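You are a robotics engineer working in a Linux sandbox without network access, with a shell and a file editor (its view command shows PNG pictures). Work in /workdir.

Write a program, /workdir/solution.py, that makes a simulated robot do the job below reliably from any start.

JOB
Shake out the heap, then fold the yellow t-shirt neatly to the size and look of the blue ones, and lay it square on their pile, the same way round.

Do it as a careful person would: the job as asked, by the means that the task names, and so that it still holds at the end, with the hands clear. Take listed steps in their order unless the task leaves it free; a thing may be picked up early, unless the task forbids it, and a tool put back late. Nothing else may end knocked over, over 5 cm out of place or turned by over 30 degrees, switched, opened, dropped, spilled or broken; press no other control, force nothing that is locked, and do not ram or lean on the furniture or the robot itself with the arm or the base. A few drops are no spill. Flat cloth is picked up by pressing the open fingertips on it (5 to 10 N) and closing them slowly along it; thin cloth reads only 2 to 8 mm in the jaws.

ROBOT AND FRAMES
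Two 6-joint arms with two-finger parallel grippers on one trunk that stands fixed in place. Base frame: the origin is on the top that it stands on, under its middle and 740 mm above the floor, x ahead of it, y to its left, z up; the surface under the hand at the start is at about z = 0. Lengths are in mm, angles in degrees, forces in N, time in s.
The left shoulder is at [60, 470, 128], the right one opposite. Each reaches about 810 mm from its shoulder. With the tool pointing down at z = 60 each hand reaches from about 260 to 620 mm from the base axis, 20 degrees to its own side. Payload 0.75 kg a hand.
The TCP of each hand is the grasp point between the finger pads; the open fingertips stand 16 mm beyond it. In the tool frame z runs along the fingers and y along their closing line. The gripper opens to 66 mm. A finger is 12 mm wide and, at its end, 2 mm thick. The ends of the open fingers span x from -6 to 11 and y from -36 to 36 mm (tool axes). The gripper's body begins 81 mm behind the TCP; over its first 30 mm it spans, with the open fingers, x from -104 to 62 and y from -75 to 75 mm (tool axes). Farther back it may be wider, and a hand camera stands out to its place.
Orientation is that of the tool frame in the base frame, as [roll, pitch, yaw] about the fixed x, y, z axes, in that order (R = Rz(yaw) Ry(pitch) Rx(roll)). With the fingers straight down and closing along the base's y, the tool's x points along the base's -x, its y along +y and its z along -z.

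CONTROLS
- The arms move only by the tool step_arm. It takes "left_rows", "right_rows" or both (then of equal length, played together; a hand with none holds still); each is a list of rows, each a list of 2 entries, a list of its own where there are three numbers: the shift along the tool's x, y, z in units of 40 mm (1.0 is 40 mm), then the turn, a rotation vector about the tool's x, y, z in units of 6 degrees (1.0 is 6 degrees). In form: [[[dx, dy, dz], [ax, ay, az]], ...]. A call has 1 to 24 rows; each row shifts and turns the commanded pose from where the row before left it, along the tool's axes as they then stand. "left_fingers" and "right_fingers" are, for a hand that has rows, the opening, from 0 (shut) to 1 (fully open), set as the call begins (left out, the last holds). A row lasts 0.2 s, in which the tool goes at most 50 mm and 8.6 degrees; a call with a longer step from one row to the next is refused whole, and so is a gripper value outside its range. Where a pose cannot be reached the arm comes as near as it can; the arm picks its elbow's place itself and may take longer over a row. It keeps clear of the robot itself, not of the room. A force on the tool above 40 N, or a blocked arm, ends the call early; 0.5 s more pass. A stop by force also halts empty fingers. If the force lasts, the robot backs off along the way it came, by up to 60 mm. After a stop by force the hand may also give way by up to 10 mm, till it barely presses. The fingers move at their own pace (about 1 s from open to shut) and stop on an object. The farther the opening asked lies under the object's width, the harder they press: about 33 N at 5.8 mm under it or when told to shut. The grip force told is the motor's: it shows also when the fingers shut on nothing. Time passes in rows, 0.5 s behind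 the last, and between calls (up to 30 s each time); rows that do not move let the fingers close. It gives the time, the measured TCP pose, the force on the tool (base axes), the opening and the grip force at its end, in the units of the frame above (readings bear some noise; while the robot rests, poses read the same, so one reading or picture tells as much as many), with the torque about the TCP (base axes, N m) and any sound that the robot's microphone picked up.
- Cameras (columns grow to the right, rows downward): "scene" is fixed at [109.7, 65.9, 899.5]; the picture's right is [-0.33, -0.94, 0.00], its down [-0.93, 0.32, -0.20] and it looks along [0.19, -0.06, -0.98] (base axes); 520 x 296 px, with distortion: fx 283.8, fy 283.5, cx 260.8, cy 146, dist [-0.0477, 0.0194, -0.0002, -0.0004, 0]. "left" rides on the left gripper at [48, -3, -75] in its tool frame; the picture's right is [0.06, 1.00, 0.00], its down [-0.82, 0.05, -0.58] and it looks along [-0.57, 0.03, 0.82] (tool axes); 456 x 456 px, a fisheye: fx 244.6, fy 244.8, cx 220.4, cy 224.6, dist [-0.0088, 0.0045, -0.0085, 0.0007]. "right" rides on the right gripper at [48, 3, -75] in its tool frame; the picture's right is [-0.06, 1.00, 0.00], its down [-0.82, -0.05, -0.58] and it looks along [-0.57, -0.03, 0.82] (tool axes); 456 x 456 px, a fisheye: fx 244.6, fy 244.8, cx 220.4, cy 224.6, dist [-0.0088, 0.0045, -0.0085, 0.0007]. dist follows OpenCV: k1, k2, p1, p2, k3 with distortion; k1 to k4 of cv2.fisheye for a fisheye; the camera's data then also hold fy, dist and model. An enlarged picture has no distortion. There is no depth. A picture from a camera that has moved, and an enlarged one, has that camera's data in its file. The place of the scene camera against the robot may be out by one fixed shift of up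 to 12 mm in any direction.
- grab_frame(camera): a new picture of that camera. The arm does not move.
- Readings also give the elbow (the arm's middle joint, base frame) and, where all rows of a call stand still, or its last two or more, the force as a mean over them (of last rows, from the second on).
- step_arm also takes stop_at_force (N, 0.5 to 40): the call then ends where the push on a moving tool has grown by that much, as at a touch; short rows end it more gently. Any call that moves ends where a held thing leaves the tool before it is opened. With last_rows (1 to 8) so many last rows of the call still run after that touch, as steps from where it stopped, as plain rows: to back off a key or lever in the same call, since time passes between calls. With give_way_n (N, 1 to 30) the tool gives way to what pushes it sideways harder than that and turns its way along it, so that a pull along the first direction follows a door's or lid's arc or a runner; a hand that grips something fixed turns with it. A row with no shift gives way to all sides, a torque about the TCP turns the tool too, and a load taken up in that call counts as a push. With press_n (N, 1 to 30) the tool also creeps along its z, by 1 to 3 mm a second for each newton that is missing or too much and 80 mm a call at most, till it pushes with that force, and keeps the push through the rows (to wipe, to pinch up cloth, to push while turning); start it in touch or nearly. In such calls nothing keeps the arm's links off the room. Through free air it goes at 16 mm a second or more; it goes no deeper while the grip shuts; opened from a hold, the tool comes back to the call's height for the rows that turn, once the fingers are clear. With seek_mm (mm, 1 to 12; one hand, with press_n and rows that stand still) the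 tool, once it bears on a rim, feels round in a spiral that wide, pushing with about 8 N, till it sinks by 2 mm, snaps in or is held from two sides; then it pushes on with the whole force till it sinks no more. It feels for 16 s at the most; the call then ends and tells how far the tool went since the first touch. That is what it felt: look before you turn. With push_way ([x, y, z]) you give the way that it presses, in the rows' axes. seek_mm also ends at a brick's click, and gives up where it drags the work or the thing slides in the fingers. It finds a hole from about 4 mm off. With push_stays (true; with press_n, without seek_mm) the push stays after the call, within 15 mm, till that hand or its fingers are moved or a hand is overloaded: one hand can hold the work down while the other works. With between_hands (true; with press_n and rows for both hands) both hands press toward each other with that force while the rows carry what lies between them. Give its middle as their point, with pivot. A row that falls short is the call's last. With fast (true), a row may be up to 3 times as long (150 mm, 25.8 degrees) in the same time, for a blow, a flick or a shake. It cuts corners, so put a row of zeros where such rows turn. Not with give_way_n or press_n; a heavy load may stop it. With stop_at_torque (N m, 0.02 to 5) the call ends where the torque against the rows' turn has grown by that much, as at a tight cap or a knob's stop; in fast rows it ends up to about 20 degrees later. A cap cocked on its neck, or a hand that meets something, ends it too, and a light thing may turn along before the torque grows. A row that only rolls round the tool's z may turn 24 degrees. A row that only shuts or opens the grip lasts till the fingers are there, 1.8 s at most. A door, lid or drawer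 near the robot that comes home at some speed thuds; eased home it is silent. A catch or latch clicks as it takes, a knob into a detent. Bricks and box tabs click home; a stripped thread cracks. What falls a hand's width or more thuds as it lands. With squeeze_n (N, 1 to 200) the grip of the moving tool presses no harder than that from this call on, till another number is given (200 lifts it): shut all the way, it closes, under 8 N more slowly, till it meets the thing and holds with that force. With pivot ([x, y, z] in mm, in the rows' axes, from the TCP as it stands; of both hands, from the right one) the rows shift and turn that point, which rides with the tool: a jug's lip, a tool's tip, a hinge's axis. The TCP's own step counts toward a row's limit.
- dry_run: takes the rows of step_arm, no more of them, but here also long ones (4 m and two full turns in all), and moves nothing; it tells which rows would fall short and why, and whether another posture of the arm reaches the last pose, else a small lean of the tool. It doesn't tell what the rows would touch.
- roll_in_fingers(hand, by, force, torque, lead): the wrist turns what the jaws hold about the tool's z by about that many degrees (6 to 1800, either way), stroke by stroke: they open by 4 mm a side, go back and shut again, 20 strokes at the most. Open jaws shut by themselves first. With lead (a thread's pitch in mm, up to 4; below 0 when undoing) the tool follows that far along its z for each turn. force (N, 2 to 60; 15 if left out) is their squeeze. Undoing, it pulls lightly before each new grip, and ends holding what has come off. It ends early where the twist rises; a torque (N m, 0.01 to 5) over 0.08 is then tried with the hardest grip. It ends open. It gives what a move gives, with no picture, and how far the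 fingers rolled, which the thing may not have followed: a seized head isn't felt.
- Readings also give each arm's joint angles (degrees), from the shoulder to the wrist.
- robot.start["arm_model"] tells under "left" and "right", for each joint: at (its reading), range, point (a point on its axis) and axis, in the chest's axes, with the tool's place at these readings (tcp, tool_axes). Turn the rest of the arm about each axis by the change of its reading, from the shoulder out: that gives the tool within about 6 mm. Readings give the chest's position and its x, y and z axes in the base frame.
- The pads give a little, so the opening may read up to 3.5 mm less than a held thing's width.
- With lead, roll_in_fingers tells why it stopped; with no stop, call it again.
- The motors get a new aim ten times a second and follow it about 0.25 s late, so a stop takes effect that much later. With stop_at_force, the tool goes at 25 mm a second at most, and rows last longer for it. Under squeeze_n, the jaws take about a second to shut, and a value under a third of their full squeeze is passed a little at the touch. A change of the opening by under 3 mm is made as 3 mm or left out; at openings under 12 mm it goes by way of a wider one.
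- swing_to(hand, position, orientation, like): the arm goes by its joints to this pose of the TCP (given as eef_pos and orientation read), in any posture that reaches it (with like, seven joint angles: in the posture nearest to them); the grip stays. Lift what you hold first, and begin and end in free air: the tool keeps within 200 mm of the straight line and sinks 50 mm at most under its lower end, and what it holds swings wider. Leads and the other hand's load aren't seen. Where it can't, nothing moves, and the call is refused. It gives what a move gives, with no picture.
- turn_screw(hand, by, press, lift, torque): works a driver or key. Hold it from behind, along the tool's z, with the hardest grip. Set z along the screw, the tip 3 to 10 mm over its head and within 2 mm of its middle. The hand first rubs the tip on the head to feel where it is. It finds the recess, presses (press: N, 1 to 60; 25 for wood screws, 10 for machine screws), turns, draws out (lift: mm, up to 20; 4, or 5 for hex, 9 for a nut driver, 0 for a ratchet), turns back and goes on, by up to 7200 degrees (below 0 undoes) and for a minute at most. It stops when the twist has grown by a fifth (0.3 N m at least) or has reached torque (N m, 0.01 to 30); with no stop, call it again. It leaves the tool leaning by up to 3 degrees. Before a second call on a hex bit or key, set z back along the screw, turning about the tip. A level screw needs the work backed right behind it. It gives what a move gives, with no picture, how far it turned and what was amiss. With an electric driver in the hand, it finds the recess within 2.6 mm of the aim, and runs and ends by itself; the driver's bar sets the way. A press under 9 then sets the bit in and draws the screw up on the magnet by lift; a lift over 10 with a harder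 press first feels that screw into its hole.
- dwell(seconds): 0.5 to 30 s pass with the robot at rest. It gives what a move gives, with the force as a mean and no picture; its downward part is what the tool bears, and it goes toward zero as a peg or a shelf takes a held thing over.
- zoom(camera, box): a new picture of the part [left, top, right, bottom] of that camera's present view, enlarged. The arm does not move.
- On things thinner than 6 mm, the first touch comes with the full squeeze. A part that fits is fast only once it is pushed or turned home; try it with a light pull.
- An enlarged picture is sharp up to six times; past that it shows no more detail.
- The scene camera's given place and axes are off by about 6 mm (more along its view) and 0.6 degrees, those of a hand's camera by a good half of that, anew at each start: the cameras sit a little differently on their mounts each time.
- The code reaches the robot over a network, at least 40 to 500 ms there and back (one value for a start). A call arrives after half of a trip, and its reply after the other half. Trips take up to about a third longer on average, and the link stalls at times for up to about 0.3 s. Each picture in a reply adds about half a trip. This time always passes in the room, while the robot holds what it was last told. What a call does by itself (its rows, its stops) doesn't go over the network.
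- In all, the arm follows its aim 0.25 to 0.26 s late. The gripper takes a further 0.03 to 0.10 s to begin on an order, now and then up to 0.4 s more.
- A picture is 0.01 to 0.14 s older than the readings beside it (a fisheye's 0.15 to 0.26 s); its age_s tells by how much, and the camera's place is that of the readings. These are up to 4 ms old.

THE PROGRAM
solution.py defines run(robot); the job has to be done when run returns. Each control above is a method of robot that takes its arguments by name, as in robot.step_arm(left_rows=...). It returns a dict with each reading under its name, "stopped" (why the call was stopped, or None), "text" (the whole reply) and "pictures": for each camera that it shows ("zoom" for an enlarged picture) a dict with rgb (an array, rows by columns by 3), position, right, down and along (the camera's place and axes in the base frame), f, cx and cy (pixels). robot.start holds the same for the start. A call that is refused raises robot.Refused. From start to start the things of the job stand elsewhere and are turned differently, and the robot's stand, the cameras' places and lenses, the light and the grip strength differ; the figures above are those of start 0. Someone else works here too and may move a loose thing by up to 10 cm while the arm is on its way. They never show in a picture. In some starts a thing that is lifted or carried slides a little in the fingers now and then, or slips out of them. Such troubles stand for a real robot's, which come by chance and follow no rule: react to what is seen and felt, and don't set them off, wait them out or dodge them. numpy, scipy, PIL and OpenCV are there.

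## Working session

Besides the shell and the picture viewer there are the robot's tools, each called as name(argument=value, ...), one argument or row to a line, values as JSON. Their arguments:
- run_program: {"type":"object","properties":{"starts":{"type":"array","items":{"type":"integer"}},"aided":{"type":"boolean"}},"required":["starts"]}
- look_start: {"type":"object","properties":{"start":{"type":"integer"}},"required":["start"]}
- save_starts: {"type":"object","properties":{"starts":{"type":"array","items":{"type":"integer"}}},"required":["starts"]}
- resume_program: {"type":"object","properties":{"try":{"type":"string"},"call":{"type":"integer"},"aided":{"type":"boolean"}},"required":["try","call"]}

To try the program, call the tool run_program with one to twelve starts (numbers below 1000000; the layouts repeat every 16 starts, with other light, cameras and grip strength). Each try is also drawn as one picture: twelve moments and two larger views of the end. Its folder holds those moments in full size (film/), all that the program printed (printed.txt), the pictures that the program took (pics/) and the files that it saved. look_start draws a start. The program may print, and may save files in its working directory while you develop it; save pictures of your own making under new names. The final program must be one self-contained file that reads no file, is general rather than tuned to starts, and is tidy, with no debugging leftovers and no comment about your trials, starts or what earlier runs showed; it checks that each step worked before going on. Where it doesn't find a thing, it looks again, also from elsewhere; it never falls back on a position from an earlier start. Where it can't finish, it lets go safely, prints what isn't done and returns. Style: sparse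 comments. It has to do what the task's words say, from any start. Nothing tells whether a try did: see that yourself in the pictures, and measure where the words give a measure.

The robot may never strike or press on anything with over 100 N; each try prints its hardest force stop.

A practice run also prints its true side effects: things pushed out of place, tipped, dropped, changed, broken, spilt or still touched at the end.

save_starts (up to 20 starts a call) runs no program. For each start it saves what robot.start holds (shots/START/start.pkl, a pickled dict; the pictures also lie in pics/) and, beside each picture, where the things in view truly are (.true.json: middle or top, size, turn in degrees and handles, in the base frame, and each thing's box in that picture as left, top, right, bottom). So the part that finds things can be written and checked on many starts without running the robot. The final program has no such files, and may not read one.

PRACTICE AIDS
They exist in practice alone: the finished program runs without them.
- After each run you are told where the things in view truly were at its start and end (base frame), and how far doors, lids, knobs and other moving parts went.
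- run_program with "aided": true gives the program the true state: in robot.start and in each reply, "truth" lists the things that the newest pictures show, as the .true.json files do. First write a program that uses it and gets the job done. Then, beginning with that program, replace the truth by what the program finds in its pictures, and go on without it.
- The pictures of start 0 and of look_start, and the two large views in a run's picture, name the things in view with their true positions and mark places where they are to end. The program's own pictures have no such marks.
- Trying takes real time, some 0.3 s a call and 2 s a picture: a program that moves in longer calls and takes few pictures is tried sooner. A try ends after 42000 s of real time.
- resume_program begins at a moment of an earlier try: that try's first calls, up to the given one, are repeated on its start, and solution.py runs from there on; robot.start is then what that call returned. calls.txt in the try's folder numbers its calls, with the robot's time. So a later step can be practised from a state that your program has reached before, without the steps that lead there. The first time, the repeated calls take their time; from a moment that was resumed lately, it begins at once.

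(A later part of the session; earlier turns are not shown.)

```bash
cd /workdir; cat src/a_head.py src/b_arms.py src/c_view.py
```

```text
"""Shake out a heaped yellow t-shirt, fold it like the blue ones and lay it on their pile.

Lengths are in mm and angles in degrees, in the base frame. Places of a hand are those of its fingertips.
"""
import cv2
import numpy as np
from scipy import ndimage, optimize
from scipy.spatial.transform import Rotation

HANDS = ("left", "right")


class Setback(Exception):
    """A step did not work; the hands let go and the robot looks again."""


def unit(v):
    v = np.asarray(v, float)
    return v / (np.linalg.norm(v) + 1e-9)


def heading(v):
    return np.degrees(np.arctan2(v[1], v[0]))


def along(angle):
    return np.array([np.cos(np.radians(angle)), np.sin(np.radians(angle))])


def wrap(angle, period=360.0):
    return (angle + period / 2) % period - period / 2


def distance(a, b):
    return float(np.linalg.norm(np.asarray(a)[:2] - np.asarray(b)[:2]))


# ---------------------------------------------------------------- arms

SHOULDER = {"left": np.array([60.0, 470.0, 128.0]), "right": np.array([60.0, -470.0, 128.0])}
UPPER_ARM, FOREARM, WRIST_TO_TIP, TCP_TO_TIP = 306.0, 300.0, 216.0, 16.0
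LONGEST_SPAN = 588.0
ROW_TURN, ROLL_RANGE = 8.2, 167.0
UPRIGHT = dict.fromkeys(HANDS, (0.0, 0.0))
PARK = {"left": (270.0, 500.0, 170.0), "right": (270.0, -500.0, 210.0)}


def bearing(hand, tips):
    d = np.asarray(tips, float)[..., :2] - SHOULDER[hand][:2]
    return np.degrees(np.arctan2(d[..., 1], d[..., 0]))


def free_yaw(hand, place, angle):
    """The angle as a yaw within the wrist's range at that place."""
    return float(bearing(hand, place) + wrap(angle - bearing(hand, place)))


def tool_axis(leans):
    """The fingers' direction for a lean: a level vector that points where the tips point, its length in degrees."""
    angle = np.linalg.norm(leans, axis=-1, keepdims=True) + 1e-9
    return np.concatenate([leans / angle * np.sin(np.radians(angle)), -np.cos(np.radians(angle))], axis=-1)


def posture(hand, tips, axis):
    """Shoulder-to-wrist length, the upper arm's rise and the forearm's direction for these fingertips."""
    wrist = tips - SHOULDER[hand] - WRIST_TO_TIP * axis
    out, span = np.linalg.norm(wrist[..., :2], axis=-1), np.linalg.norm(wrist, axis=-1)
    cosine = (UPPER_ARM ** 2 + span ** 2 - FOREARM ** 2) / (2 * UPPER_ARM * span)
    rise = np.arctan2(wrist[..., 2], out) + np.arccos(np.clip(cosine, -1, 1))
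    elbow = UPPER_ARM * np.concatenate([wrist[..., :2] * (np.cos(rise) / out)[..., None], np.sin(rise)[..., None]], -1)
    return span, np.degrees(rise), (wrist - elbow) / FOREARM


def reaching_leans(hand, tips, wanted=(0.0, 0.0)):
    """The wanted leans, with as much outward lean added as each place needs; NaN where none reaches it."""
    tips = np.atleast_2d(tips)
    leans = np.reshape(wanted, (-1, 1, 2)) + np.arange(131.0)[:, None] * along(bearing(hand, tips)).T[:, None]
    axis = tool_axis(leans)
    span, rise, forearm = posture(hand, tips[:, None], axis)
    ok = (span < LONGEST_SPAN) & (rise > 13) & (np.sum(forearm * axis, axis=-1) > -0.45)
    return np.where(ok.any(1)[:, None], leans[np.arange(len(tips)), ok.argmax(1)], np.nan)


def tool_poses(hand, tips, leans, yaws, twists):
    """TCP places and tool rotations for rows of fingertip places, leans, yaws and small extra turns."""
    out, toward, axis = bearing(hand, tips), np.degrees(np.arctan2(leans[:, 1], leans[:, 0])), tool_axis(leans)

    def turned(yaw):
        return Rotation.from_euler("ZYZ", np.c_[toward, 180 - np.linalg.norm(leans, axis=1), toward - yaw], degrees=True)

    hinge, closing = np.cross(posture(hand, tips, axis)[2], axis), turned(out).apply([0, 1, 0])
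    roll = np.degrees(np.arctan2(np.sum(np.cross(hinge, closing) * axis, axis=1), np.sum(hinge * closing, axis=1)))
    middle = out + np.clip(wrap(roll, 180), -60, 60)
    turns = Rotation.from_rotvec(twists) * turned(np.clip(yaws, middle - ROLL_RANGE, middle + ROLL_RANGE))
    return tips - turns.apply([0, 0, TCP_TO_TIP]), turns


class Arms:
    """Moves the fingertips along ways given in the scene camera's frame."""

    def __init__(self, robot):
        self.robot = robot
        self.readings = dict(robot.start)
        self.offset = {h: np.zeros(3) for h in HANDS}
        self.command = {h: self.pose(h) for h in HANDS}
        self.yaw = {h: heading(-self.pose(h)[1].apply([1, 0, 0])) for h in HANDS}
        self.lean = {h: np.zeros(2) for h in HANDS}

    def pose(self, hand):
        return (np.array(self.readings[hand + "_eef_pos"], float),
                Rotation.from_euler("xyz", self.readings[hand + "_orientation"], degrees=True))

    def tip(self, hand, commanded=False):
        tcp, turn = self.command[hand] if commanded else self.pose(hand)
        return tcp + turn.apply([0, 0, TCP_TO_TIP]) - self.offset[hand]

    def width(self, hand):
        return self.readings[hand + "_grip_width"]

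    def play(self, poses, fingers=None, **options):
        count = len(next(iter(poses.values())))
        for first in range(0, count, 24):
            call = dict(options)
            for hand, path in poses.items():
                call[hand + "_rows"] = [self._row(hand, *pose) for pose in path[first:first + 24]]
                if fingers is not None:
                    call[hand + "_fingers"] = fingers
            reply = self.robot.step_arm(**call)
            self.readings.update(reply)
            trouble = reply["stopped"] or next((k for k in reply if "out of reach" in k), None)
            for hand in poses:
                if trouble or "press_n" in options or np.linalg.norm(self.tip(hand) - self.tip(hand, True)) > 40:
                    self.command[hand] = self.pose(hand)
            if trouble:
                raise Setback(trouble)

    def _row(self, hand, tcp, turn):
        last_tcp, last_turn = self.command[hand]
        self.command[hand] = (tcp, turn)
        return [(last_turn.inv().apply(tcp - last_tcp) / 40).tolist(),
                ((last_turn.inv() * turn).as_rotvec(degrees=True) / 6).tolist()]

    def stay(self, hands, rows=1, fingers=None, **options):
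        self.play({h: [self.command[h]] * rows for h in hands}, fingers, **options)

    def move(self, ways, yaws=None, fingers=None, pace=48.0, rest=0, leans=None, **options):
        """Take each hand through its list of places, in step, turning it to its yaw on the way."""
        ways = {h: np.vstack([self.tip(h, True), way]) + self.offset[h] for h, way in ways.items()}
        legs = np.max([np.linalg.norm(np.diff(way, axis=0), axis=1) for way in ways.values()], axis=0)
        knots = np.r_[0, np.cumsum(legs + 0.01)]
        share = np.linspace(0, 1, int(knots[-1] / 6) + 20)
        tracks, effort = {}, 1e-6
        for hand, way in ways.items():
            tips = np.stack([np.interp(share * knots[-1], knots, column) for column in way.T], axis=1)
            out = tips[:, :2] - SHOULDER[hand][:2]
            nearest = np.interp(tips[:, 2:], (0, 120, 260), (202, 175, 130))
            tips[:, :2] += out * np.maximum(nearest / np.linalg.norm(out, axis=1, keepdims=True) - 1, 0)
            tips[0] = way[0]
            wanted = np.asarray((leans or self.lean)[hand], float)
            lean = reaching_leans(hand, tips, self.lean[hand] + np.outer(share, wanted - self.lean[hand]))
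            beyond = np.isnan(lean[:, 0])
            if beyond[len(beyond) // 4:].any():
                raise Setback(f"the {hand} hand cannot reach {way[-1].round()}")
            lean[beyond] = lean[~beyond][0]
            yaw = self.yaw[hand] + share * ((yaws or self.yaw)[hand] - self.yaw[hand])
            first = tool_poses(hand, tips[:1], lean[:1], yaw[:1], np.zeros((1, 3)))[1][0]
            twists = np.outer(1 - share, (self.command[hand][1] * first.inv()).as_rotvec())
            tracks[hand] = np.c_[tips, lean, yaw, twists]
            tcps, turns = tool_poses(hand, tips, lean, yaw, twists)
            effort = np.maximum(effort, np.linalg.norm(np.diff(tcps, axis=0), axis=1) / pace)
            effort = np.maximum(effort, np.degrees((turns[:-1].inv() * turns[1:]).magnitude()) / ROW_TURN)
        effort = np.r_[0, np.cumsum(effort)]
        marks = np.r_[np.linspace(0, effort[-1], int(effort[-1]) + 2)[1:], [effort[-1]] * rest]
        poses = {}
        for hand, track in tracks.items():
            rows = np.stack([np.interp(marks, effort, column) for column in track.T], axis=1)
            tcps, turns = tool_poses(hand, rows[:, :3], rows[:, 3:5], rows[:, 5], rows[:, 6:])
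            poses[hand] = [(tcps[i], turns[i]) for i in range(len(marks))]
            self.yaw[hand] = rows[-1, 5]
            self.lean[hand] = np.asarray((leans or self.lean)[hand], float)
        self.play(poses, fingers, **options)

    def shake(self, hands, stroke):
        swings = (0.8, 1.0, 0.2, 0.0, 0.8, 1.0, 0.2, 0.0, 0.0)
        self.play({h: [(self.command[h][0] + k * np.asarray(stroke), self.command[h][1]) for k in swings]
                   for h in hands}, fast=True)

    def park(self, hands=HANDS):
        ways = {}
        for hand in hands:
            x, y, z = self.tip(hand)
            if distance((x, y), PARK[hand]) > 30:
                ways[hand] = [(x, y, max(z, 110)), PARK[hand]]
        if ways:
            self.move(ways, {"left": -30.0, "right": 30.0}, leans=UPRIGHT)


# ---------------------------------------------------------------- pictures

CELL = 2.0
WORK_AREA = (-80, 600, -320, 560)


def project(picture, points):
    """Pixels of base-frame points, and whether each lies in the picture."""
    d = np.asarray(points, float) - np.asarray(picture["position"])
    x, y, z = (d @ np.asarray(picture[axis]) for axis in ("right", "down", "along"))
    k = picture.get("dist")
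    if picture.get("model") == "fisheye":
        r = np.hypot(x, y) + 1e-9
        angle = np.arctan2(r, z)
        scale = angle * np.polyval([*k[::-1], 1], angle ** 2) / r
        u, v, seen = x * scale, y * scale, angle < 0.98
    else:
        u, v = x / np.maximum(z, 1), y / np.maximum(z, 1)
        r2 = u * u + v * v
        seen = r2 < 2.5
        if k is not None and len(k):
            scale = 1 + k[0] * r2 + k[1] * r2 ** 2 + k[4] * r2 ** 3
            u, v = (u * scale + 2 * k[2] * u * v + k[3] * (r2 + 2 * u * u),
                    v * scale + k[2] * (r2 + 2 * v * v) + 2 * k[3] * u * v)
    u, v = u * picture["f"] + picture["cx"], v * picture.get("fy", picture["f"]) + picture["cy"]
    rows, columns = picture["rgb"].shape[:2]
    return u, v, seen & (u > 1) & (v > 1) & (u < columns - 2) & (v < rows - 2)


def largest_part(mask):
    labels, count = ndimage.label(mask)
    if not count:
        return mask
    return ndimage.binary_fill_holes(labels == np.bincount(labels[mask]).argmax())


def paint(polygons, shape, origin, cell):
    image = np.zeros(shape, "u1")
    for polygon in polygons:
        cv2.fillPoly(image, [((polygon - origin) / cell * 16)[:, ::-1].round().astype("i4")], 1, shift=4)
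    return image > 0


def overlap(a, b):
    return np.count_nonzero(a & b) / max(np.count_nonzero(a | b), 1)


def climb(score, values, steps, rounds):
    """The best score near the given values, and the values that give it."""
    simplex = np.asarray(values, float) + np.vstack([np.zeros(len(steps)), np.diag(steps)])
    found = optimize.minimize(lambda v: -score(v), simplex[0], method="Nelder-Mead",
                              options={"initial_simplex": simplex, "maxfev": rounds})
    return -found.fun, found.x


class TopView:
    """A picture laid onto a level plane; cell (i, j) lies at origin + CELL * (i, j)."""

    def __init__(self, picture, area=WORK_AREA, height=4.0):
        self.origin = np.array([area[0], area[2]], float)
        self.camera, self.height = np.asarray(picture["position"], float), height
        x, y = np.meshgrid(np.arange(area[0], area[1], CELL), np.arange(area[2], area[3], CELL), indexing="ij")
        self.places = np.stack([x, y], axis=-1)
        self.points = np.dstack([x, y, np.full_like(x, height)])
        u, v, self.seen = project(picture, self.points)
        self.rgb = cv2.remap(picture["rgb"], u.astype("f4"), v.astype("f4"), cv2.INTER_LINEAR)
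        self.rgb[~self.seen] = 0

    def colour(self, hues, saturation):
        hue, sat, value = cv2.split(cv2.cvtColor(cv2.GaussianBlur(self.rgb, (3, 3), 0), cv2.COLOR_RGB2HSV))
        return (hue >= hues[0]) & (hue <= hues[1]) & (sat > saturation) & (value > 35) & self.seen

    def yellow(self):
        return largest_part(self.colour((13, 32), 112) | self.red())

    def red(self):
        return self.colour((0, 8), 110) | self.colour((172, 180), 110)

    def blue(self):
        return largest_part(self.colour((98, 118), 75))

    def shown_at(self, places, height):
        """Where places at another height show in this view."""
        return self.camera[:2] + (places - self.camera[:2]) * (self.camera[2] - self.height) / (self.camera[2] - height)

    def at(self, image, places, outside=0.0):
        cells = (np.asarray(places, float) - self.origin) / CELL
        return ndimage.map_coordinates(image.astype("f4"), np.moveaxis(cells, -1, 0), order=1, cval=outside)


def hand_view(picture, pose, area, height):
    """The top view from a hand's camera, without what the fingers hide."""
    view = TopView(picture, area, height)
    tcp, turn = pose
    camera = turn.inv().apply(np.asarray(picture["position"]) - tcp)
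    rays = (view.points - tcp) @ turn.as_matrix() - camera
    x, y, _ = np.moveaxis(camera + rays * (TCP_TO_TIP - camera[2]) / np.maximum(rays[..., 2:], 1), -1, 0)
    view.seen &= x > 15 - 0.3 * np.maximum(np.abs(y) - 30, 0)
    return view
```

```bash
cd /workdir; cat src/d_shirt.py src/d_tpile.py
```

```text
# ---------------------------------------------------------------- the shirt's shape

# Half of the flat shirt's outline as (across, down from the collar's tips).
HALF = np.array([(0, 16), (30, 11), (52, 0), (74, 18), (132, 45), (190, 80), (242, 120), (201, 188), (160, 180),
                 (157, 437)], float)
OUTLINE = np.vstack([HALF[1:], HALF[::-1] * (-1, 1)])
SLEEVE_TIP, HEM_CORNER, PRINT = HALF[6], HALF[9], np.array([0.0, 110.0])


def clip_polygon(polygon, heights):
    """The part of a polygon whose corners' heights are below zero."""
    after, next_heights = np.roll(polygon, -1, axis=0), np.roll(heights, -1)
    cuts = polygon + (after - polygon) * (heights / (heights - next_heights + 1e-9))[:, None]
    keep = np.stack([heights <= 0, heights * next_heights < 0], axis=1)
    return np.stack([polygon, cuts], axis=1)[keep]


class Lie:
    """How the shirt lies: the place and heading of its middle, and one straight fold or none."""

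    MIDDLE = np.array([0.0, 220.0])

    def __init__(self, x, y, angle, fold_angle=0.0, fold_distance=1000.0):
        self.values = np.array([x, y, angle, fold_angle, fold_distance])
        self.middle = self.values[:2]
        self.across, self.down = along(angle - 90), along(angle)
        self.normal = along(fold_angle)
        self.fit = 0.0

    def beyond_fold(self, points):
        return (np.asarray(points, float) - self.MIDDLE) @ self.normal - self.values[4]

    def place(self, points):
        """Where points of the flat shirt lie on the table."""
        points = np.asarray(points, float)
        folded = points - self.MIDDLE - 2 * np.maximum(self.beyond_fold(points), 0)[..., None] * self.normal
        return self.middle + folded @ np.array([self.across, self.down])

    def locate(self, places):
        """Where places on the table lie on the shirt's unfolded part."""
        return (np.asarray(places, float) - self.middle) @ np.array([self.across, self.down]).T + self.MIDDLE

    def parts(self):
        heights = self.beyond_fold(OUTLINE)
        return [self.place(p) for p in (clip_polygon(OUTLINE, heights), clip_polygon(OUTLINE, -heights)) if len(p) > 2]


def fit_lie(view, cloth, folded):
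    """The lie whose outline covers the seen cloth best; its fit is the shared area over the joint one."""
    centre = view.places[cloth].mean(0)

    def refine(values, step, rounds):
        real, seen = cloth[::step, ::step], view.seen[::step, ::step]
        return climb(lambda v: overlap(paint(Lie(*v).parts(), real.shape, view.origin, CELL * step) & seen, real),
                     values, np.array([14, 14, 5, 6, 12][:len(values)]) * step / 3, rounds)

    folds = [(a, d) for a in range(0, 360, 12) for d in (0, 25, 50, 80, 110, 140)] if folded else [()]
    angles = np.arange(0, 360, 8)
    turns = np.array([(along(a - 90), along(a)) for a in angles])
    known = ndimage.uniform_filter(np.where(view.seen, cloth, 0.5), 5)
    guesses = []
    for fold in folds:
        points = np.argwhere(paint(Lie(0, 0, 90, *fold).parts(), (56, 56), -420, 15)) * 15.0 - 420
        middle = points.mean(0)
        shared = view.at(known, centre + (points - middle) @ turns).sum(1) * 15 ** 2
        best = shared.argmax()
        joint = len(points) * 15 ** 2 + cloth.sum() * CELL ** 2 - shared[best]
        guesses += [(shared[i] / joint, [*centre - middle @ turns[i], angles[i], *fold])
                    for i in ([best] if folded else np.argsort(-shared)[:10])]

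    ranked = sorted(guesses, key=lambda g: -g[0])[:14]
    ranked = sorted((refine(v, 3, 110) for _, v in ranked), key=lambda g: -g[0])[:3]
    fit, values = max((refine(v, 1, 160) for _, v in ranked), key=lambda g: g[0])
    lie = Lie(*values)
    lie.fit = fit
    return lie


class Band:
    """The partly folded shirt, measured from its outline; its way leads from the collar to the other end."""

    def __init__(self, points, way):
        self.points, self.way = points, way
        for _ in range(2):
            self.way = unit(self.middle(self.length() - 45) - self.middle(70))
        self.across = along(heading(self.way) + 90)

    def length(self):
        return np.ptp(self.points @ self.way)

    def sides(self, depth):
        """Both side edges at a depth from the collar's tips."""
        down, across = self.points @ self.way, along(heading(self.way) + 90)
        near = np.abs(down - down.min() - depth) < 20
        return self.way * (down.min() + depth) + np.outer(np.percentile(self.points[near] @ across, (1, 99)), across)

    def middle(self, depth):
        return self.sides(depth).mean(0)

    def width(self, depth):
        return distance(*self.sides(depth)) + 4


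# ---------------------------------------------------------------- the pile's shape

PILE_LENGTH, PILE_WIDTH, PILE_HEIGHT = 229.0, 189.0, 42.0
PILE_AREA = (60, 560, -640, 80)
# Half of a folded blue shirt's outline as (ahead of its middle, to the side); the collar is at the back.
PILE_HALF = np.array([(-98, 0), (-102, 28), (-114, 48), (-100, 64), (-94, 82), (-70, 89), (95, 86), (108, 72),
                      (111, 0)], float)
PILE_OUTLINE = np.vstack([PILE_HALF, PILE_HALF[::-1] * (1, -1)])


class Pile:
    """Where the pile lies; it heads from its collar to its fold."""

    def __init__(self, x, y, angle):
        self.middle, self.angle = np.array([x, y]), angle
        self.ahead, self.side = along(angle), along(angle + 90)
        self.fit = self.share_seen = 0.0

    def place(self, points):
        return self.middle + np.asarray(points, float) @ np.array([self.ahead, self.side])

    def locate(self, places):
        return (np.asarray(places, float) - self.middle) @ np.array([self.ahead, self.side]).T

    def silhouette(self, view, top):
        layers = [view.shown_at(self.place(PILE_OUTLINE), height) for height in (6, top / 2, top - 8)]
        return paint(layers, view.seen.shape, view.origin, CELL)

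    def pushed(self, length, turn):
        """The pile after a push on its side that takes it along an arc, to the left for a positive length."""
        return Pile(*self.middle + length * along(self.angle + 90 + turn / 2), self.angle + turn)

    def best_push(self, goal, tolerances):
        """The length and turn of the push that ends nearest to the goal."""
        def miss(push):
            end = self.pushed(*push)
            return np.linalg.norm(np.r_[end.middle - goal.middle, wrap(end.angle - goal.angle)] / tolerances)

        return min(((length, length * bend) for length in range(-358, 360, 4) for bend in np.linspace(-0.24, 0.24, 25)),
                   key=miss)


def fit_pile(view, mask, top):
    """The pile whose silhouette covers the mask best, or None where too little of it shows."""
    if mask.sum() * CELL ** 2 < 6000:
        return None
    x, y = view.places[mask].mean(0)

    def score(values):
        return overlap(Pile(*values).silhouette(view, top) & view.seen, mask)

    rough = [climb(score, (x, y, angle), (20, 20, 12), 60) for angle in range(0, 360, 45)]
    fit, values = climb(score, max(rough, key=lambda r: r[0] + 0.01 * along(r[1][2])[0])[1], (4, 4, 3), 120)
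    pile = Pile(*values[:2], wrap(values[2]))
    pile.fit, pile.share_seen = fit, view.seen[pile.silhouette(view, top)].mean()
    return pile
```

```bash
cd /workdir; cat src/e_hands.py src/f_fold.py
```

```text
# ---------------------------------------------------------------- handling cloth

OPENING = 0.6
PRESS, LIGHT_PRESS = 6.0, 3.0
HOVER = 34.0
MAST_CLEARANCE = 165.0


def grip_yaw(hand, place, wanted):
    """The yaw nearest to the wanted one at which both fingertips lie level and the hand clears the mast."""
    out = float(bearing(hand, place))
    if not np.linalg.norm(reaching_leans(hand, [*place, 8.0])) < 4:
        return out
    if np.linalg.norm(place) < MAST_CLEARANCE:
        wanted = heading(place) + wrap(wanted - heading(place), 180)
        return out + np.clip(wrap(wanted - out), -150, 150)
    return out + wrap(wanted - out, 180)


def register(seen_by_hand, scene, cloth, place):
    """The shift that lays the hand's view of the cloth on the scene camera's, and how well they then agree."""
    span = 24
    weight = np.exp(-np.sum((seen_by_hand.places - place) ** 2, axis=-1) / (2 * 60.0 ** 2)) * seen_by_hand.seen
    patch = (np.where(seen_by_hand.yellow(), 1, -1) * weight).astype("f4")
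    cells = np.moveaxis(np.indices(np.add(patch.shape, 2 * span)), 0, -1) - span
    known = scene.at(np.where(cloth, 1, -1) * scene.seen, seen_by_hand.origin + CELL * cells)
    score = cv2.matchTemplate(known, patch, cv2.TM_CCORR)
    shifts = CELL * (np.moveaxis(np.indices(score.shape), 0, -1) - span)
    best = np.unravel_index((score - 0.4 * np.sum(shifts ** 2, axis=-1)).argmax(), score.shape)
    possible = cv2.matchTemplate(np.abs(known), np.abs(patch), cv2.TM_CCORR)[best]
    return shifts[best], score[best] / (possible + 1)


class Handler:
    """Looks at the shirt, pinches it and lays it out."""

    def __init__(self, robot):
        self.robot = robot
        self.arms = Arms(robot)
        self.scene = self.cloth = None
        self.whole = robot.grab_frame(camera="scene")["pictures"]["scene"]
        for hand in HANDS:
            self.arms.offset[hand][2] = 3.0

    def look(self):
        """Take an enlarged scene picture of the work area."""
        u, v, _ = project(self.whole, [(x, y, 0) for x in (-30, 560) for y in (-230, 430)])
        rows, columns = self.whole["rgb"].shape[:2]
        box = np.clip([u.min(), v.min(), u.max(), v.max()], 0, [columns, rows] * 2).astype(int).tolist()
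        self.scene = TopView(self.robot.zoom(camera="scene", box=box)["pictures"]["zoom"])
        self.cloth = self.scene.yellow()
        if self.cloth.sum() * CELL ** 2 < 6000:
            raise Setback("the yellow shirt is not in sight")
        return self.scene.places[self.cloth]

    def hand_look(self, hand, area, height):
        picture = dict(self.robot.grab_frame(camera=hand)["pictures"][hand])
        picture["position"] = np.asarray(picture["position"]) - self.arms.offset[hand]
        tcp, turn = self.arms.pose(hand)
        return hand_view(picture, (tcp - self.arms.offset[hand], turn), area, height)

    def inside(self, place, depth=17.0):
        """The place that lies so deep in the cloth from its outline nearest to the given place."""
        points = self.scene.places[self.cloth]
        edge = points[np.linalg.norm(points - place, axis=1).argmin()]
        return edge + depth * unit(points[np.linalg.norm(points - edge, axis=1) < 45].mean(0) - edge)

    def edge_along(self, start, way):
        """Where a line from a place in the cloth first leaves it."""
        steps = np.arange(300.0)
        return start + way * steps[np.argmin(self.scene.at(self.cloth, start + np.outer(steps, way)) > 0.5)]

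    def sight(self, hand, place, height):
        """Correct the hand's offset by what its camera sees around the place."""
        view = self.hand_look(hand, (place[0] - 130, place[0] + 130, place[1] - 130, place[1] + 130), height)
        shift, agreement = register(view, self.scene, self.cloth, place)
        log("sight", hand, place.round(), shift, round(agreement, 3), self.arms.offset[hand].round(1), view=view)
        if agreement > 0.85:
            self.arms.offset[hand][:2] -= shift
        return agreement

    def pinch(self, grips, opening=OPENING, height=0.0, travel=100.0, leans=None, shifts=None):
        """Pinch the cloth; grips gives each hand's place and wanted yaw."""
        arms, ways, yaws = self.arms, {}, {}
        for hand, (place, wanted) in grips.items():
            yaws[hand] = wanted if leans else grip_yaw(hand, place, wanted)
            behind = place + 20 * along(yaws[hand])
            x, y, z = arms.tip(hand)
            ways[hand] = [(x, y, max(z, travel - 30)), (*behind, travel), (*behind, HOVER + height)]
        arms.move(ways, yaws, opening, rest=1, leans=leans or UPRIGHT)
        for hand, (place, _) in grips.items():
            self.sight(hand, place, 4.0 + height)
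        lag = {h: arms.tip(h, True) - arms.tip(h) for h in grips}
        arms.move({h: [(*grips[h][0] + lag[h][:2], 24 + height), (*grips[h][0] + lag[h][:2], 9 + height / 4)]
                   for h in grips}, pace=25)
        self.press(list(grips), LIGHT_PRESS if leans else PRESS)
        if not height:
            for hand in grips:
                arms.offset[hand][2] += np.clip(arms.tip(hand)[2], -8, 8) / 2
        self.close(shifts or {h: (0.0, 0.0) for h in grips}, LIGHT_PRESS if shifts else PRESS)
        empty = [h for h in grips if arms.width(h) < 1.0]
        if empty:
            raise Setback(f"the {empty[0]} hand caught no cloth")

    def clamp(self, edges, inward, yaws, leans, bite, height):
        """Close on all layers at an edge, the outer finger sweeping over the table."""
        opening = bite + 14
        grips = {h: (place + inward * (bite - opening / 2), yaws[h]) for h, place in edges.items()}
        self.pinch(grips, opening / 66, height, leans=leans, shifts=dict.fromkeys(edges, inward * opening / 2))

    def close(self, shifts, push):
        arms = self.arms
        try:
            arms.play({h: [(arms.command[h][0] + np.r_[np.multiply(shift, part), 0], arms.command[h][1])
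                           for part in (0.3, 0.6, 0.85, 1, 1)] for h, shift in shifts.items()}, 0.0, press_n=push)
        except Setback:
            log("close stopped")
            arms.stay(list(shifts), 4, 0.0)

    def press(self, hands, push):
        arms = self.arms
        for rows in (4, 3, 3, 4):
            before = {h: arms.tip(h)[2] for h in hands}
            arms.stay(hands, rows, press_n=push)
            if all(arms.readings[h + "_force"][2] > push + 2 or before[h] - arms.tip(h)[2] < 2 for h in hands):
                return

    def release(self, sweeps, opening):
        """Let go and brush the held edge flat."""
        self.arms.stay(sweeps, 2, opening)
        tips = {h: self.arms.tip(h, True) + (*sweep, 2) for h, sweep in sweeps.items()}
        self.arms.move({h: [tip, tip + (*np.multiply(sweeps[h], 0.3), 45)] for h, tip in tips.items()}, pace=30)

    def trail(self, place, shake=True):
        """Hang the shirt from one place, shake it and draw it out straight; the left hand keeps hold."""
        arms = self.arms
        centre = self.scene.places[self.cloth].mean(0)
        self.pinch({"left": (place, heading(place - centre))}, travel=140)
        arms.move({"left": [(*place, 130), (230, -60, 420), (190, -115, 540)]}, {"left": -78.0})
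        if shake:
            arms.shake(["left"], (130, 40, -25))
        arms.move({"left": [(260, 70, 380), (330, 260, 170), (390, 390, 70), (425, 470, 35)]}, {"left": -20.0})

    def spread(self, ends, yaws, shake=True):
        """Hang the shirt between both hands, shake it and draw it flat toward the robot, to the given ends."""
        arms = self.arms
        rise = (ends["right"][0] - ends["left"][0]) / 2
        near = (ends["right"][0] + ends["left"][0]) / 2

        def way(*stations):
            return {h: [(x + (ends[h][0] - near) * (1 - up), ends[h][1], z + sign * rise * up)
                        for x, z, up in stations] for h, sign in zip(HANDS, (1, -1))}

        lift = way((440, 300, 0.7), (490, 430, 1))
        for hand in HANDS:
            lift[hand].insert(0, arms.tip(hand) + (0, 0, 70))
        arms.move(lift, yaws)
        if shake:
            arms.shake(HANDS, (-120, 0, -20))
        arms.move(way((600, 380, 1), (610, 270, 1), (540, 170, 0.7), (near + 190, 75, 0.2), (near + 60, 25, 0),
                      (near, 11, 0)))

    def turn_over(self, targets, twists, arch):
        """Carry what the hands hold over an arch to the targets; twisting them lets the held edges turn over too."""
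        ways = {}
        for hand, target in targets.items():
            start = self.arms.tip(hand)[:2]
            radius = distance(start, target) / 2
            ways[hand] = [(*start + (target - start) * part, 16 + radius * arch * high)
                          for part, high in ((0.1, 0.5), (0.35, 1), (0.62, 1), (0.87, 0.52), (1, 0))]
        self.arms.move(ways, {h: self.arms.yaw[h] + twists[h] for h in targets}, pace=36)



# ---------------------------------------------------------------- folding and stacking

SHOULDER_WIDTH, HEM_WIDTH = 194.0, 166.0
COLLAR_LINE = 190.0
SPLAY = 27.0
SIDES = {"left": 1, "right": -1}


class Folder(Handler):
    """Folds the shirt from the back and lays it on the pile."""

    def band(self, way):
        return Band(self.look(), way)

    def fold_far_side(self, lie):
        """Turn the far sleeve and side onto the back, so that a slightly tapering strip remains."""
        arms, sign = self.arms, np.sign(lie.across[0])
        out, down = lie.across * sign, lie.down
        line = []
        for depth, width in ((70, SHOULDER_WIDTH), (400, HEM_WIDTH)):
            middle = lie.place((0, depth))
            line.append(middle + out * np.clip(width - distance(middle, self.edge_along(middle, -out)), 60, 108))
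        normal = along(heading(line[1] - line[0]) + 90)

        cuff, sleeve = 0.79 * down - 0.61 * out, 0.61 * down + 0.79 * out
        tip = self.inside(lie.place(SLEEVE_TIP * (sign, 1)), 0)
        places = {"left": self.edge_along(tip - 24 * sleeve + 20 * cuff, -cuff) + 2 * cuff,
                  "right": self.edge_along(lie.place((sign * 100, 420)), out) - 2 * out}
        shifts = {"left": 14 * cuff, "right": -14 * out}
        self.pinch({h: (places[h], heading(shifts[h]) + 90) for h in HANDS}, 0.45, shifts=shifts)
        held = {h: places[h] + shifts[h] for h in HANDS}
        targets = {h: held[h] - normal * (2 * (held[h] - line[0]) @ normal - slack)
                   for h, slack in (("left", 20), ("right", 12))}
        self.turn_over(targets, {"left": -104, "right": 0}, 0.85)
        self.release({"left": -25 * (0.79 * down + 0.61 * out), "right": -25 * out}, 0.35)
        arms.park()

    def fold_hem(self, strip):
        """Draw the strip into the right hand's reach and turn its hem up to the collar."""
        arms, down = self.arms, strip.way
        hem = self.edge_along(strip.middle(390), down)
        self.clamp({"right": hem}, -down, {"right": wrap(heading(down) + 90) + 180}, {"right": -12 * down}, 30, 3)
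        start = arms.tip("right")[:2]
        top = np.array([max(start[0], 275), start[1] + 62 - max(strip.middle(16)[1] - COLLAR_LINE, 20)])
        arms.move({"right": [(*start + (top - start) * k, z) for k, z in ((0.2, 60), (0.5, 120), (1, 180))]}, pace=30)
        points = self.look()
        rest = Band(points[points @ down < np.min(points @ down) + 220], down)
        down = unit(top - rest.middle(70))
        target = self.edge_along(rest.middle(70), -down) + 20 * down
        log("dragged", target.round(), heading(down), heading(rest.way), view=self.scene, marks=[target])
        arms.move({"right": [(*top + (target - top) * k, z)
                             for k, z in ((0.3, 175), (0.55, 150), (0.8, 95), (0.95, 48), (1, 22))]},
                  {"right": arms.yaw["right"] + wrap(heading(down) - heading(strip.way))}, leans=UPRIGHT, pace=30)
        self.release({"right": -26 * down}, 0.4)
        arms.park()
        return down

    def find_pile(self, stacked=False):
        view = TopView(self.robot.grab_frame(camera="scene")["pictures"]["scene"], PILE_AREA, 34.0)
        pile = fit_pile(view, view.blue() | view.yellow() if stacked else view.blue(), PILE_HEIGHT + 22 * stacked)
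        if stacked:
            pile = Pile(*pile.middle, wrap(pile.angle, 180))
        log("pile", pile.middle.round(), round(pile.angle), round(pile.fit, 3), self.robot.blues(), view=view, marks=[pile.place(PILE_OUTLINE)])
        return pile

    def push_pile(self, pile, length, turn):
        """Slide the pile sideways along an arc with the right hand's open fingertips."""
        arms, sign = self.arms, np.sign(length)
        touch = np.array([np.radians(turn) / length * 80 ** 2, -sign * 90])
        stages = [pile.pushed(length * k, turn * k) for k in np.linspace(0, 1, 7)]
        start, end = pile.place(touch) - sign * pile.side * 40, stages[-1].place(touch)
        yaw = free_yaw("right", (start + end) / 2, pile.angle + turn / 2 - 90 * sign) - turn / 2
        back = -sign * stages[-1].side
        log("push", length, round(turn), stages[-1].middle.round(), round(stages[-1].angle))
        x, y, z = arms.tip("right")
        arms.move({"right": [(x, y, max(z, 140)), (*start, 140), (*start, 95)]}, {"right": yaw}, 1.0,
                  leans={"right": sign * pile.side * 28})
        arms.move({"right": [(*start, 15), (*pile.place(touch) - sign * pile.side * 12, 15)]}, pace=30)
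        arms.move({"right": [(*stage.place(touch), 15) for stage in stages[1:]]}, {"right": yaw + turn},
                  leans={"right": -back * 28}, pace=24)
        arms.move({"right": [(*end + back * 18, 17), (*end + back * 40, 140)]})
        arms.park()

    def stack(self, packet, pile):
        """Lift the packet by the corners of its fold, turn it face up and lay it on the pile."""
        arms, down, length = self.arms, packet.way, packet.length()
        middle, half = packet.middle(length - 40), packet.width(length - 40) / 2 - 22
        first = heading(-down)
        last = first + wrap(pile.angle - first)

        def splay(angle, amount, ahead=0.0):
            return {h: along(angle - 90 * k) * amount + along(angle) * ahead for h, k in SIDES.items()}

        def both(stations):
            return {h: [(*place + along(angle + 90) * k * half, z) for place, angle, z in stations]
                    for h, k in SIDES.items()}

        edges = {h: self.edge_along(middle - k * half * packet.across, down) for h, k in SIDES.items()}
        self.clamp(edges, -down, dict.fromkeys(HANDS, first - 90), splay(first, SPLAY, 12), 32, 8)
        snap(self, HANDS, "fold")
        middle, hang = np.mean([arms.tip(h)[:2] for h in HANDS], axis=0), length - 22
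        high = PILE_HEIGHT + hang + 24
        lift = [(middle - down * k, first, z) for k, z in ((5, 60), (25, 0.7 * hang), (55, high))]
        arms.move(both(lift), leans=splay(first, SPLAY), pace=36)
        above = pile.place((-PILE_LENGTH / 2 - 6, 0))
        arms.move(both([(lift[-1][0] + (above - lift[-1][0]) * k, first + (last - first) * k, high)
                        for k in np.linspace(0, 1, 6)[1:]]), dict.fromkeys(HANDS, last - 90),
                  leans=splay(last, SPLAY), pace=36, rest=3)
        self.look(); log("hang", view=self.scene); self.robot.tell()
        arms.move(both([(pile.place((hang * s - PILE_LENGTH / 2, 0)), last, PILE_HEIGHT + 8 + hang * z)
                        for s, z in ((0, 0.97), (0.19, 0.92), (0.42, 0.78), (0.69, 0.52), (0.91, 0.2), (0.98, 0.03))]),
                  pace=26)
        self.look(); log("down", view=self.scene); self.robot.tell()
        self.release(dict.fromkeys(HANDS, 26 * pile.ahead), 0.45)
        arms.move({h: [arms.tip(h, True) + (-40, 90 * k, 60)] for h, k in SIDES.items()})
        arms.park()
```

```bash
cd /workdir; cat dev/x12.py dev/xc.py dev/devlog.py dev/build.sh
```

```text
def run(robot):
    H=begin(robot,[(0,3,3.9),(9,-5,2.6)]); A=H.arms
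    H.look(); L=fit_lie(H.scene,H.cloth,True); H.fold_far_side(L)
    S=H.band(L.down); log('strip',S.length(),[round(S.width(t)) for t in (70,220,400)],view=H.scene)
    v=H.fold_hem(S); K=H.band(v); log('half',K.length(),[round(K.width(t)) for t in (70,190)],heading(K.way),view=H.scene); H.robot.tell()
    home=H.find_pile(); goal=Pile(290,K.points[:,1].min()-125,8); push=home.best_push(goal,(45,8,14)); H.push_pile(home,*push)
    P=home.pushed(*push) if MOCK else H.find_pile(); H.stack(K,P); judge(H,P,'laid')
    for part in (.55,1):
        if not MOCK: P=H.find_pile(True)
        l,t=P.best_push(home,(30,30,18)); H.push_pile(P,l*part,t*part); P=P.pushed(l*part,t*part)
    H.find_pile(True); judge(H,home,'end')
def see(H,tag,polys=()):
    P=H.look(); log(tag,'area',int(len(P)*4/100),view=H.scene,marks=polys); H.robot.tell(); return P
def begin(robot,offsets):
    H=Folder(Spy(robot))
    for h,o in zip(HANDS,offsets): H.arms.offset[h]=np.array(o,float)
    return H
def edge_along(H,start,way):
    t=np.arange(0,300,1.); inside=H.scene.at(H.cloth,start+t[:,None]*way)>.5
    return start+way*t[np.argmin(inside)]
def true_pile(H):
    pile=max((t for t in H.robot.truth if 'blue' in t['name']),key=lambda t:t['centre'][2]); return np.array(pile['centre'][:2]),along(pile['yaw']-90)
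def pile_view(H,pc,n):
    A=H.arms; A.move({'right':[A.tip('right')+(0,0,70),(*(pc+n*40),270)]},{'right':heading(n)},fingers=1.,rest=1)
    log('pile',pc,n,view=H.hand_look('right',(pc[0]-190,pc[0]+190,pc[1]-190,pc[1]+190),50)); H.robot.tell()
PC,PN=np.array([323.,-369]),along(-18)
def snap(H,hands,tag):
    for h in hands:
        p=H.robot.grab_frame(camera=h)['pictures'][h]; _N[0]+=1; cv2.imwrite(f'v{_N[0]:02d}_grip_{tag}.png',p['rgb'][100:400,70:370,::-1])
def lie_now(H,tag):
    H.look(); L=fit_lie(H.scene,H.cloth,False); log(tag,L.values.round(1),round(L.fit,3),view=H.scene,marks=L.parts()); H.robot.tell(); return L
def far_of(L): return 1 if L.across[0]>0 else -1

def judge(H,P,tag):
    u,v,_=project(H.whole,[(*P.place((i*170,j*150)),40) for i in (-1,1) for j in (-1,1)]); r,c=H.whole['rgb'].shape[:2]
    V=TopView(H.robot.zoom(camera='scene',box=np.clip([u.min(),v.min(),u.max(),v.max()],0,[c,r]*2).astype(int).tolist())['pictures']['zoom'],(P.middle[0]-170,P.middle[0]+170,P.middle[1]-170,P.middle[1]+170),50.)
    q=P.locate(V.places[V.yellow()]); log(tag,q.min(0).round(),q.max(0).round(),H.robot.blues(),view=V,marks=[P.place(PILE_OUTLINE)]); H.robot.tell()
MOCK='mock' in os.getcwd()
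import os,time,pickle
_LOG=open('log.txt','a'); _N=[0]; _REC=[]
START=int(os.getcwd().split('start')[-1])
def log(*a,view=None,marks=()):
    if view is not None:
        _N[0]+=1; im=view.rgb[...,::-1].copy(); im[~view.seen]//=3; k=2 if im.shape[0]<200 else 1
        im=cv2.resize(im,None,fx=k,fy=k)
        for m in marks:
            q=((np.atleast_2d(m)[:,:2]-view.origin)/CELL*k)[:,::-1].round().astype(int)
            if len(q)==1: cv2.circle(im,tuple(q[0].tolist()),3,(255,0,0),-1)
            else: cv2.polylines(im,[q],True,(255,0,0),1)
        cv2.imwrite(f'v{_N[0]:02d}_{a[0]}.png',im[::-1,::-1]); a=(f'<v{_N[0]:02d}>',)+a
    _LOG.write(' '.join(str(x) for x in a)+'\n'); _LOG.flush()
class Spy:
    def __init__(s,robot):
        s.robot=robot; s.start=robot.start; s.Refused=robot.Refused; s.n=0; s.truth=robot.start.get('truth'); s.t0=time.time(); s.last=dict(robot.start)
    def __getattr__(s,name):
        f=getattr(s.robot,name)
        def call(**k):
            t=time.time(); r=f(**k); s.n+=1
            if r.get('truth'): s.truth=r['truth']
            if name=='step_arm':
                s.last=r; hs=[h for h in HANDS if h+'_rows' in k]
                o=f"  [{s.n} t={r['time_s']} +{time.time()-t:.0f}] {len(k[hs[0]+'_rows'])}r {'P' if 'press_n' in k else ''}{'F' if k.get('fast') else ''}"
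                for h in hs: o+=f" {h[0].upper()}{np.round(r[h+'_eef_pos']).astype(int)} F{np.round(r[h+'_force']).astype(int)} w{r[h+'_grip_width']} g{r.get(h+'_grip_force')}"
                log(o, r['stopped'] or '')
            elif r.get('pictures'):
                _REC.append(dict(n=s.n,name=name,k=k,pic=next(iter(r['pictures'].values())),truth=r.get('truth'),v=_N[0],read={a:b for a,b in s.last.items() if 'eef' in a or 'orient' in a}))
                pickle.dump(_REC,open('rec.pkl','wb'))
            return r
        return call
    def blues(s): return [(np.round(t['centre']).tolist(),t['yaw']-90) for t in s.truth or [] if 'blue' in t['name']]
    def yellow(s):
        return next((t for t in s.truth or [] if 'yellow' in t['name']),None)
    def tell(s):
        t=s.yellow()
        if t: log('    truth',{k:np.array(t[k]).astype(int if k!='lies_open' else float).tolist() for k in ('own_corners','neck','lies_open','top_z','corners') if k in t})
#!/bin/bash
cd /workdir; cat src/a_head.py dev/devlog.py src/[b-y]_*.py dev/xc.py dev/$1.py > solution.py
```

resume_program(
  try="runs/018_start12",
  call=110,
  aided=true,
)

```text
start 12: the program crashed; ended at 285 s after 31 calls; force stops 1, the hardest at 40 N; side effects: done tee was pushed out of place; picture: runs/028_start12/film.png
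truly, at the start (base frame, mm): yellow t-shirt middle [224.0, 17.0, 32.0], its own corners (two of the hem, then the upper outer ends) [[220.0, 96.0, 1.0], [228.0, 24.0, 1.0], [126.0, -32.0, 1.0], [301.0, 72.0, 1.0]], the middle of its top edge [202.0, -67.0, 5.0], 21% lying open; folded blue t-shirt middle [323.0, -369.0, 31.0], turned 72.0 degrees; folded blue t-shirt middle [313.0, -370.0, 10.0], turned 69.0 degrees
truly, at the end (base frame, mm): yellow t-shirt middle [249.0, 87.0, 13.0], its own corners (two of the hem, then the upper outer ends) [[244.0, 185.0, 4.0], [220.0, 168.0, 6.0], [292.0, 117.0, 8.0], [211.0, 120.0, 10.0]], the middle of its top edge [243.0, 197.0, 2.0], 26% lying open; folded blue t-shirt middle [334.0, -315.0, 10.0], turned 73.0 degrees; folded blue t-shirt middle [344.0, -316.0, 31.0], turned 76.0 degrees
Traceback (most recent call last):
  File "solution.py", line 818, in run
    home=H.find_pile(); goal=Pile(290,K.points[:,1].min()-125,8); push=home.best_push(goal,(45,8,14)); H.push_pile(home,*push)
                                                                                                       ~~~~~~~~~~~^^^^^^^^^^^^
  File "solution.py", line 748, in push_pile
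    arms.move({"right": [(*stage.place(touch), 15) for stage in stages[1:]]}, {"right": yaw + turn},
    ~~~~~~~~~^^^^^^^^^^^^^^^^^^^^^^^^^^^^^^^^^^^^^^^^^^^^^^^^^^^^^^^^^^^^^^^^^^^^^^^^^^^^^^^^^^^^^^^
  File "solution.py", line 218, in move
    self.play(poses, fingers, **options)
    ~~~~~~~~~^^^^^^^^^^^^^^^^^^^^^^^^^^^
  File "solution.py", line 172, in play
    raise Setback(trouble)
<run_path>.Setback: stopped in row 5 (right hand): the force on the tool passed its limit at 40 N (the readings are from after the stop); the commanded pose is now the measured one
```

```bash
cd /workdir; cat runs/028_start12/log.txt; python3 dev/vs.py 28 all 'strip|dragged|half|pile|grip|hang|down|laid|end' 300
```

```text
  [3 t=230.7 +3] 11r  L[482 162  56] F[0 0 2] w29.6 g0.1 R[ 397 -146   58] F[1 0 3] w30.0 g0.0 
<v01> sight left [466. 169.] [-2.  2.] 0.994 [0.  3.  3.9]
<v02> sight right [ 381. -154.] [2. 2.] 0.982 [ 9.  -5.   2.6]
  [6 t=233.2 +3] 2r  L[468 172  22] F[ 6 -5 -1] w29.6 g0.1 R[ 384 -158   27] F[4 4 0] w30.0 g0.2 
  [7 t=234.8 +11] 4r P L[470 170  20] F[ 4 -2  6] w29.6 g0.0 R[ 385 -157   20] F[0 1 3] w30.0 g0.1 
  [8 t=236.3 +12] 3r P L[471 170  20] F[ 3 -2  8] w29.6 g0.0 R[ 386 -156   19] F[ 0 -1 10] w30.1 g0.8 
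  [9 t=238.1 +16] 5r P L[465 162  20] F[2 0 4] w1.9 g33.0 R[ 377 -159   18] F[4 4 4] w2.1 g33.4 
  [10 t=241.6 +22] 13r  L[217 186  34] F[ 0 -1  2] w1.8 g33.2 R[ 230 -145   38] F[0 0 2] w2.1 g33.1 
  [11 t=243.3 +11] 2r  L[216 187  33] F[-1  2  2] w22.8 g0.0 R[ 230 -145   37] F[0 0 2] w23.1 g0.1 
  [12 t=244.8 +11] 3r  L[198 217  74] F[ 0  1 -3] w22.8 g0.0 R[ 198 -151   72] F[ 1  0 -4] w23.1 g0.1 
  [13 t=248.6 +6] 14r  L[267 498 183] F[-3 -1 -3] w22.8 g0.1 R[ 268 -505  224] F[-4  1 -2] w23.1 g0.1 
<v03> strip 442.6942792245692 [188, 171, 160]
  [15 t=253.8 +2] 19r  R[ 198 -175   57] F[0 0 3] w44.1 g0.0 
<v04> sight right [ 215. -164.] [ 0. -4.] 0.993 [ 7.  -7.   2.7]
  [17 t=255.7 +2] 2r  R[ 217 -172   26] F[-2 -1  1] w44.1 g0.1 
  [18 t=257.3 +8] 4r P R[ 218 -170   22] F[-2 -2  2] w44.1 g0.1 
  [19 t=258.8 +10] 3r P R[ 219 -170   20] F[-2 -4  9] w44.3 g0.7 
  [20 t=260.7 +14] 5r P R[ 223 -149   19] F[-1 -5  6] w2.6 g32.6 
  [21 t=263.0 +15] 7r  R[ 277 -148  185] F[-1  0 -4] w2.6 g32.8 
<v05> dragged [233. 168.] -82.3622718552808 -82.05956835749049
  [23 t=267.2 +24] 13r  R[242 157  32] F[0 0 1] w2.4 g32.8 
  [24 t=268.9 +13] 2r  R[242 158  29] F[-1 -4  1] w26.4 g0.0 
  [25 t=270.4 +11] 3r  R[236 186  55] F[ 0  0 -3] w26.4 g0.1 
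  [26 t=275.7 +3] 22r  R[ 270 -499  224] F[-4  0 -4] w26.4 g0.0 
<v06> half 226.16404850705152 [186, 175] -82.77822946600855
    truth {'own_corners': [[244, 185, 4], [220, 168, 6], [292, 117, 8], [211, 120, 10]], 'neck': [243, 197, 2], 'lies_open': 0.26, 'top_z': 49, 'corners': [[346, 5, 15], [326, 205, 2], [151, 173, 5], [175, -19, 10]]}
<v07> pile [ 314. -379.] -19 0.964 [([323.0, -369.0, 31.0], -18.0), ([313.0, -370.0, 10.0], -21.0)]
push 230 32 [ 323. -149.] 14
  [29 t=281.5 +2] 18r  R[ 290 -513  110] F[0 0 3] w66.0 g0.1 
  [30 t=283.2 +1] 4r  R[ 298 -488   31] F[ 2 -1  1] w66.0 g0.1 
  [31 t=285.0 +2] 11r  R[ 331 -423   31] F[2 0 1] w66.0 g0.0 stopped in row 5 (right hand): the force on the tool passed its limit at 40 N (the readings are from after the stop); the commanded pose is now the measured one
(302, 1542, 3)
```

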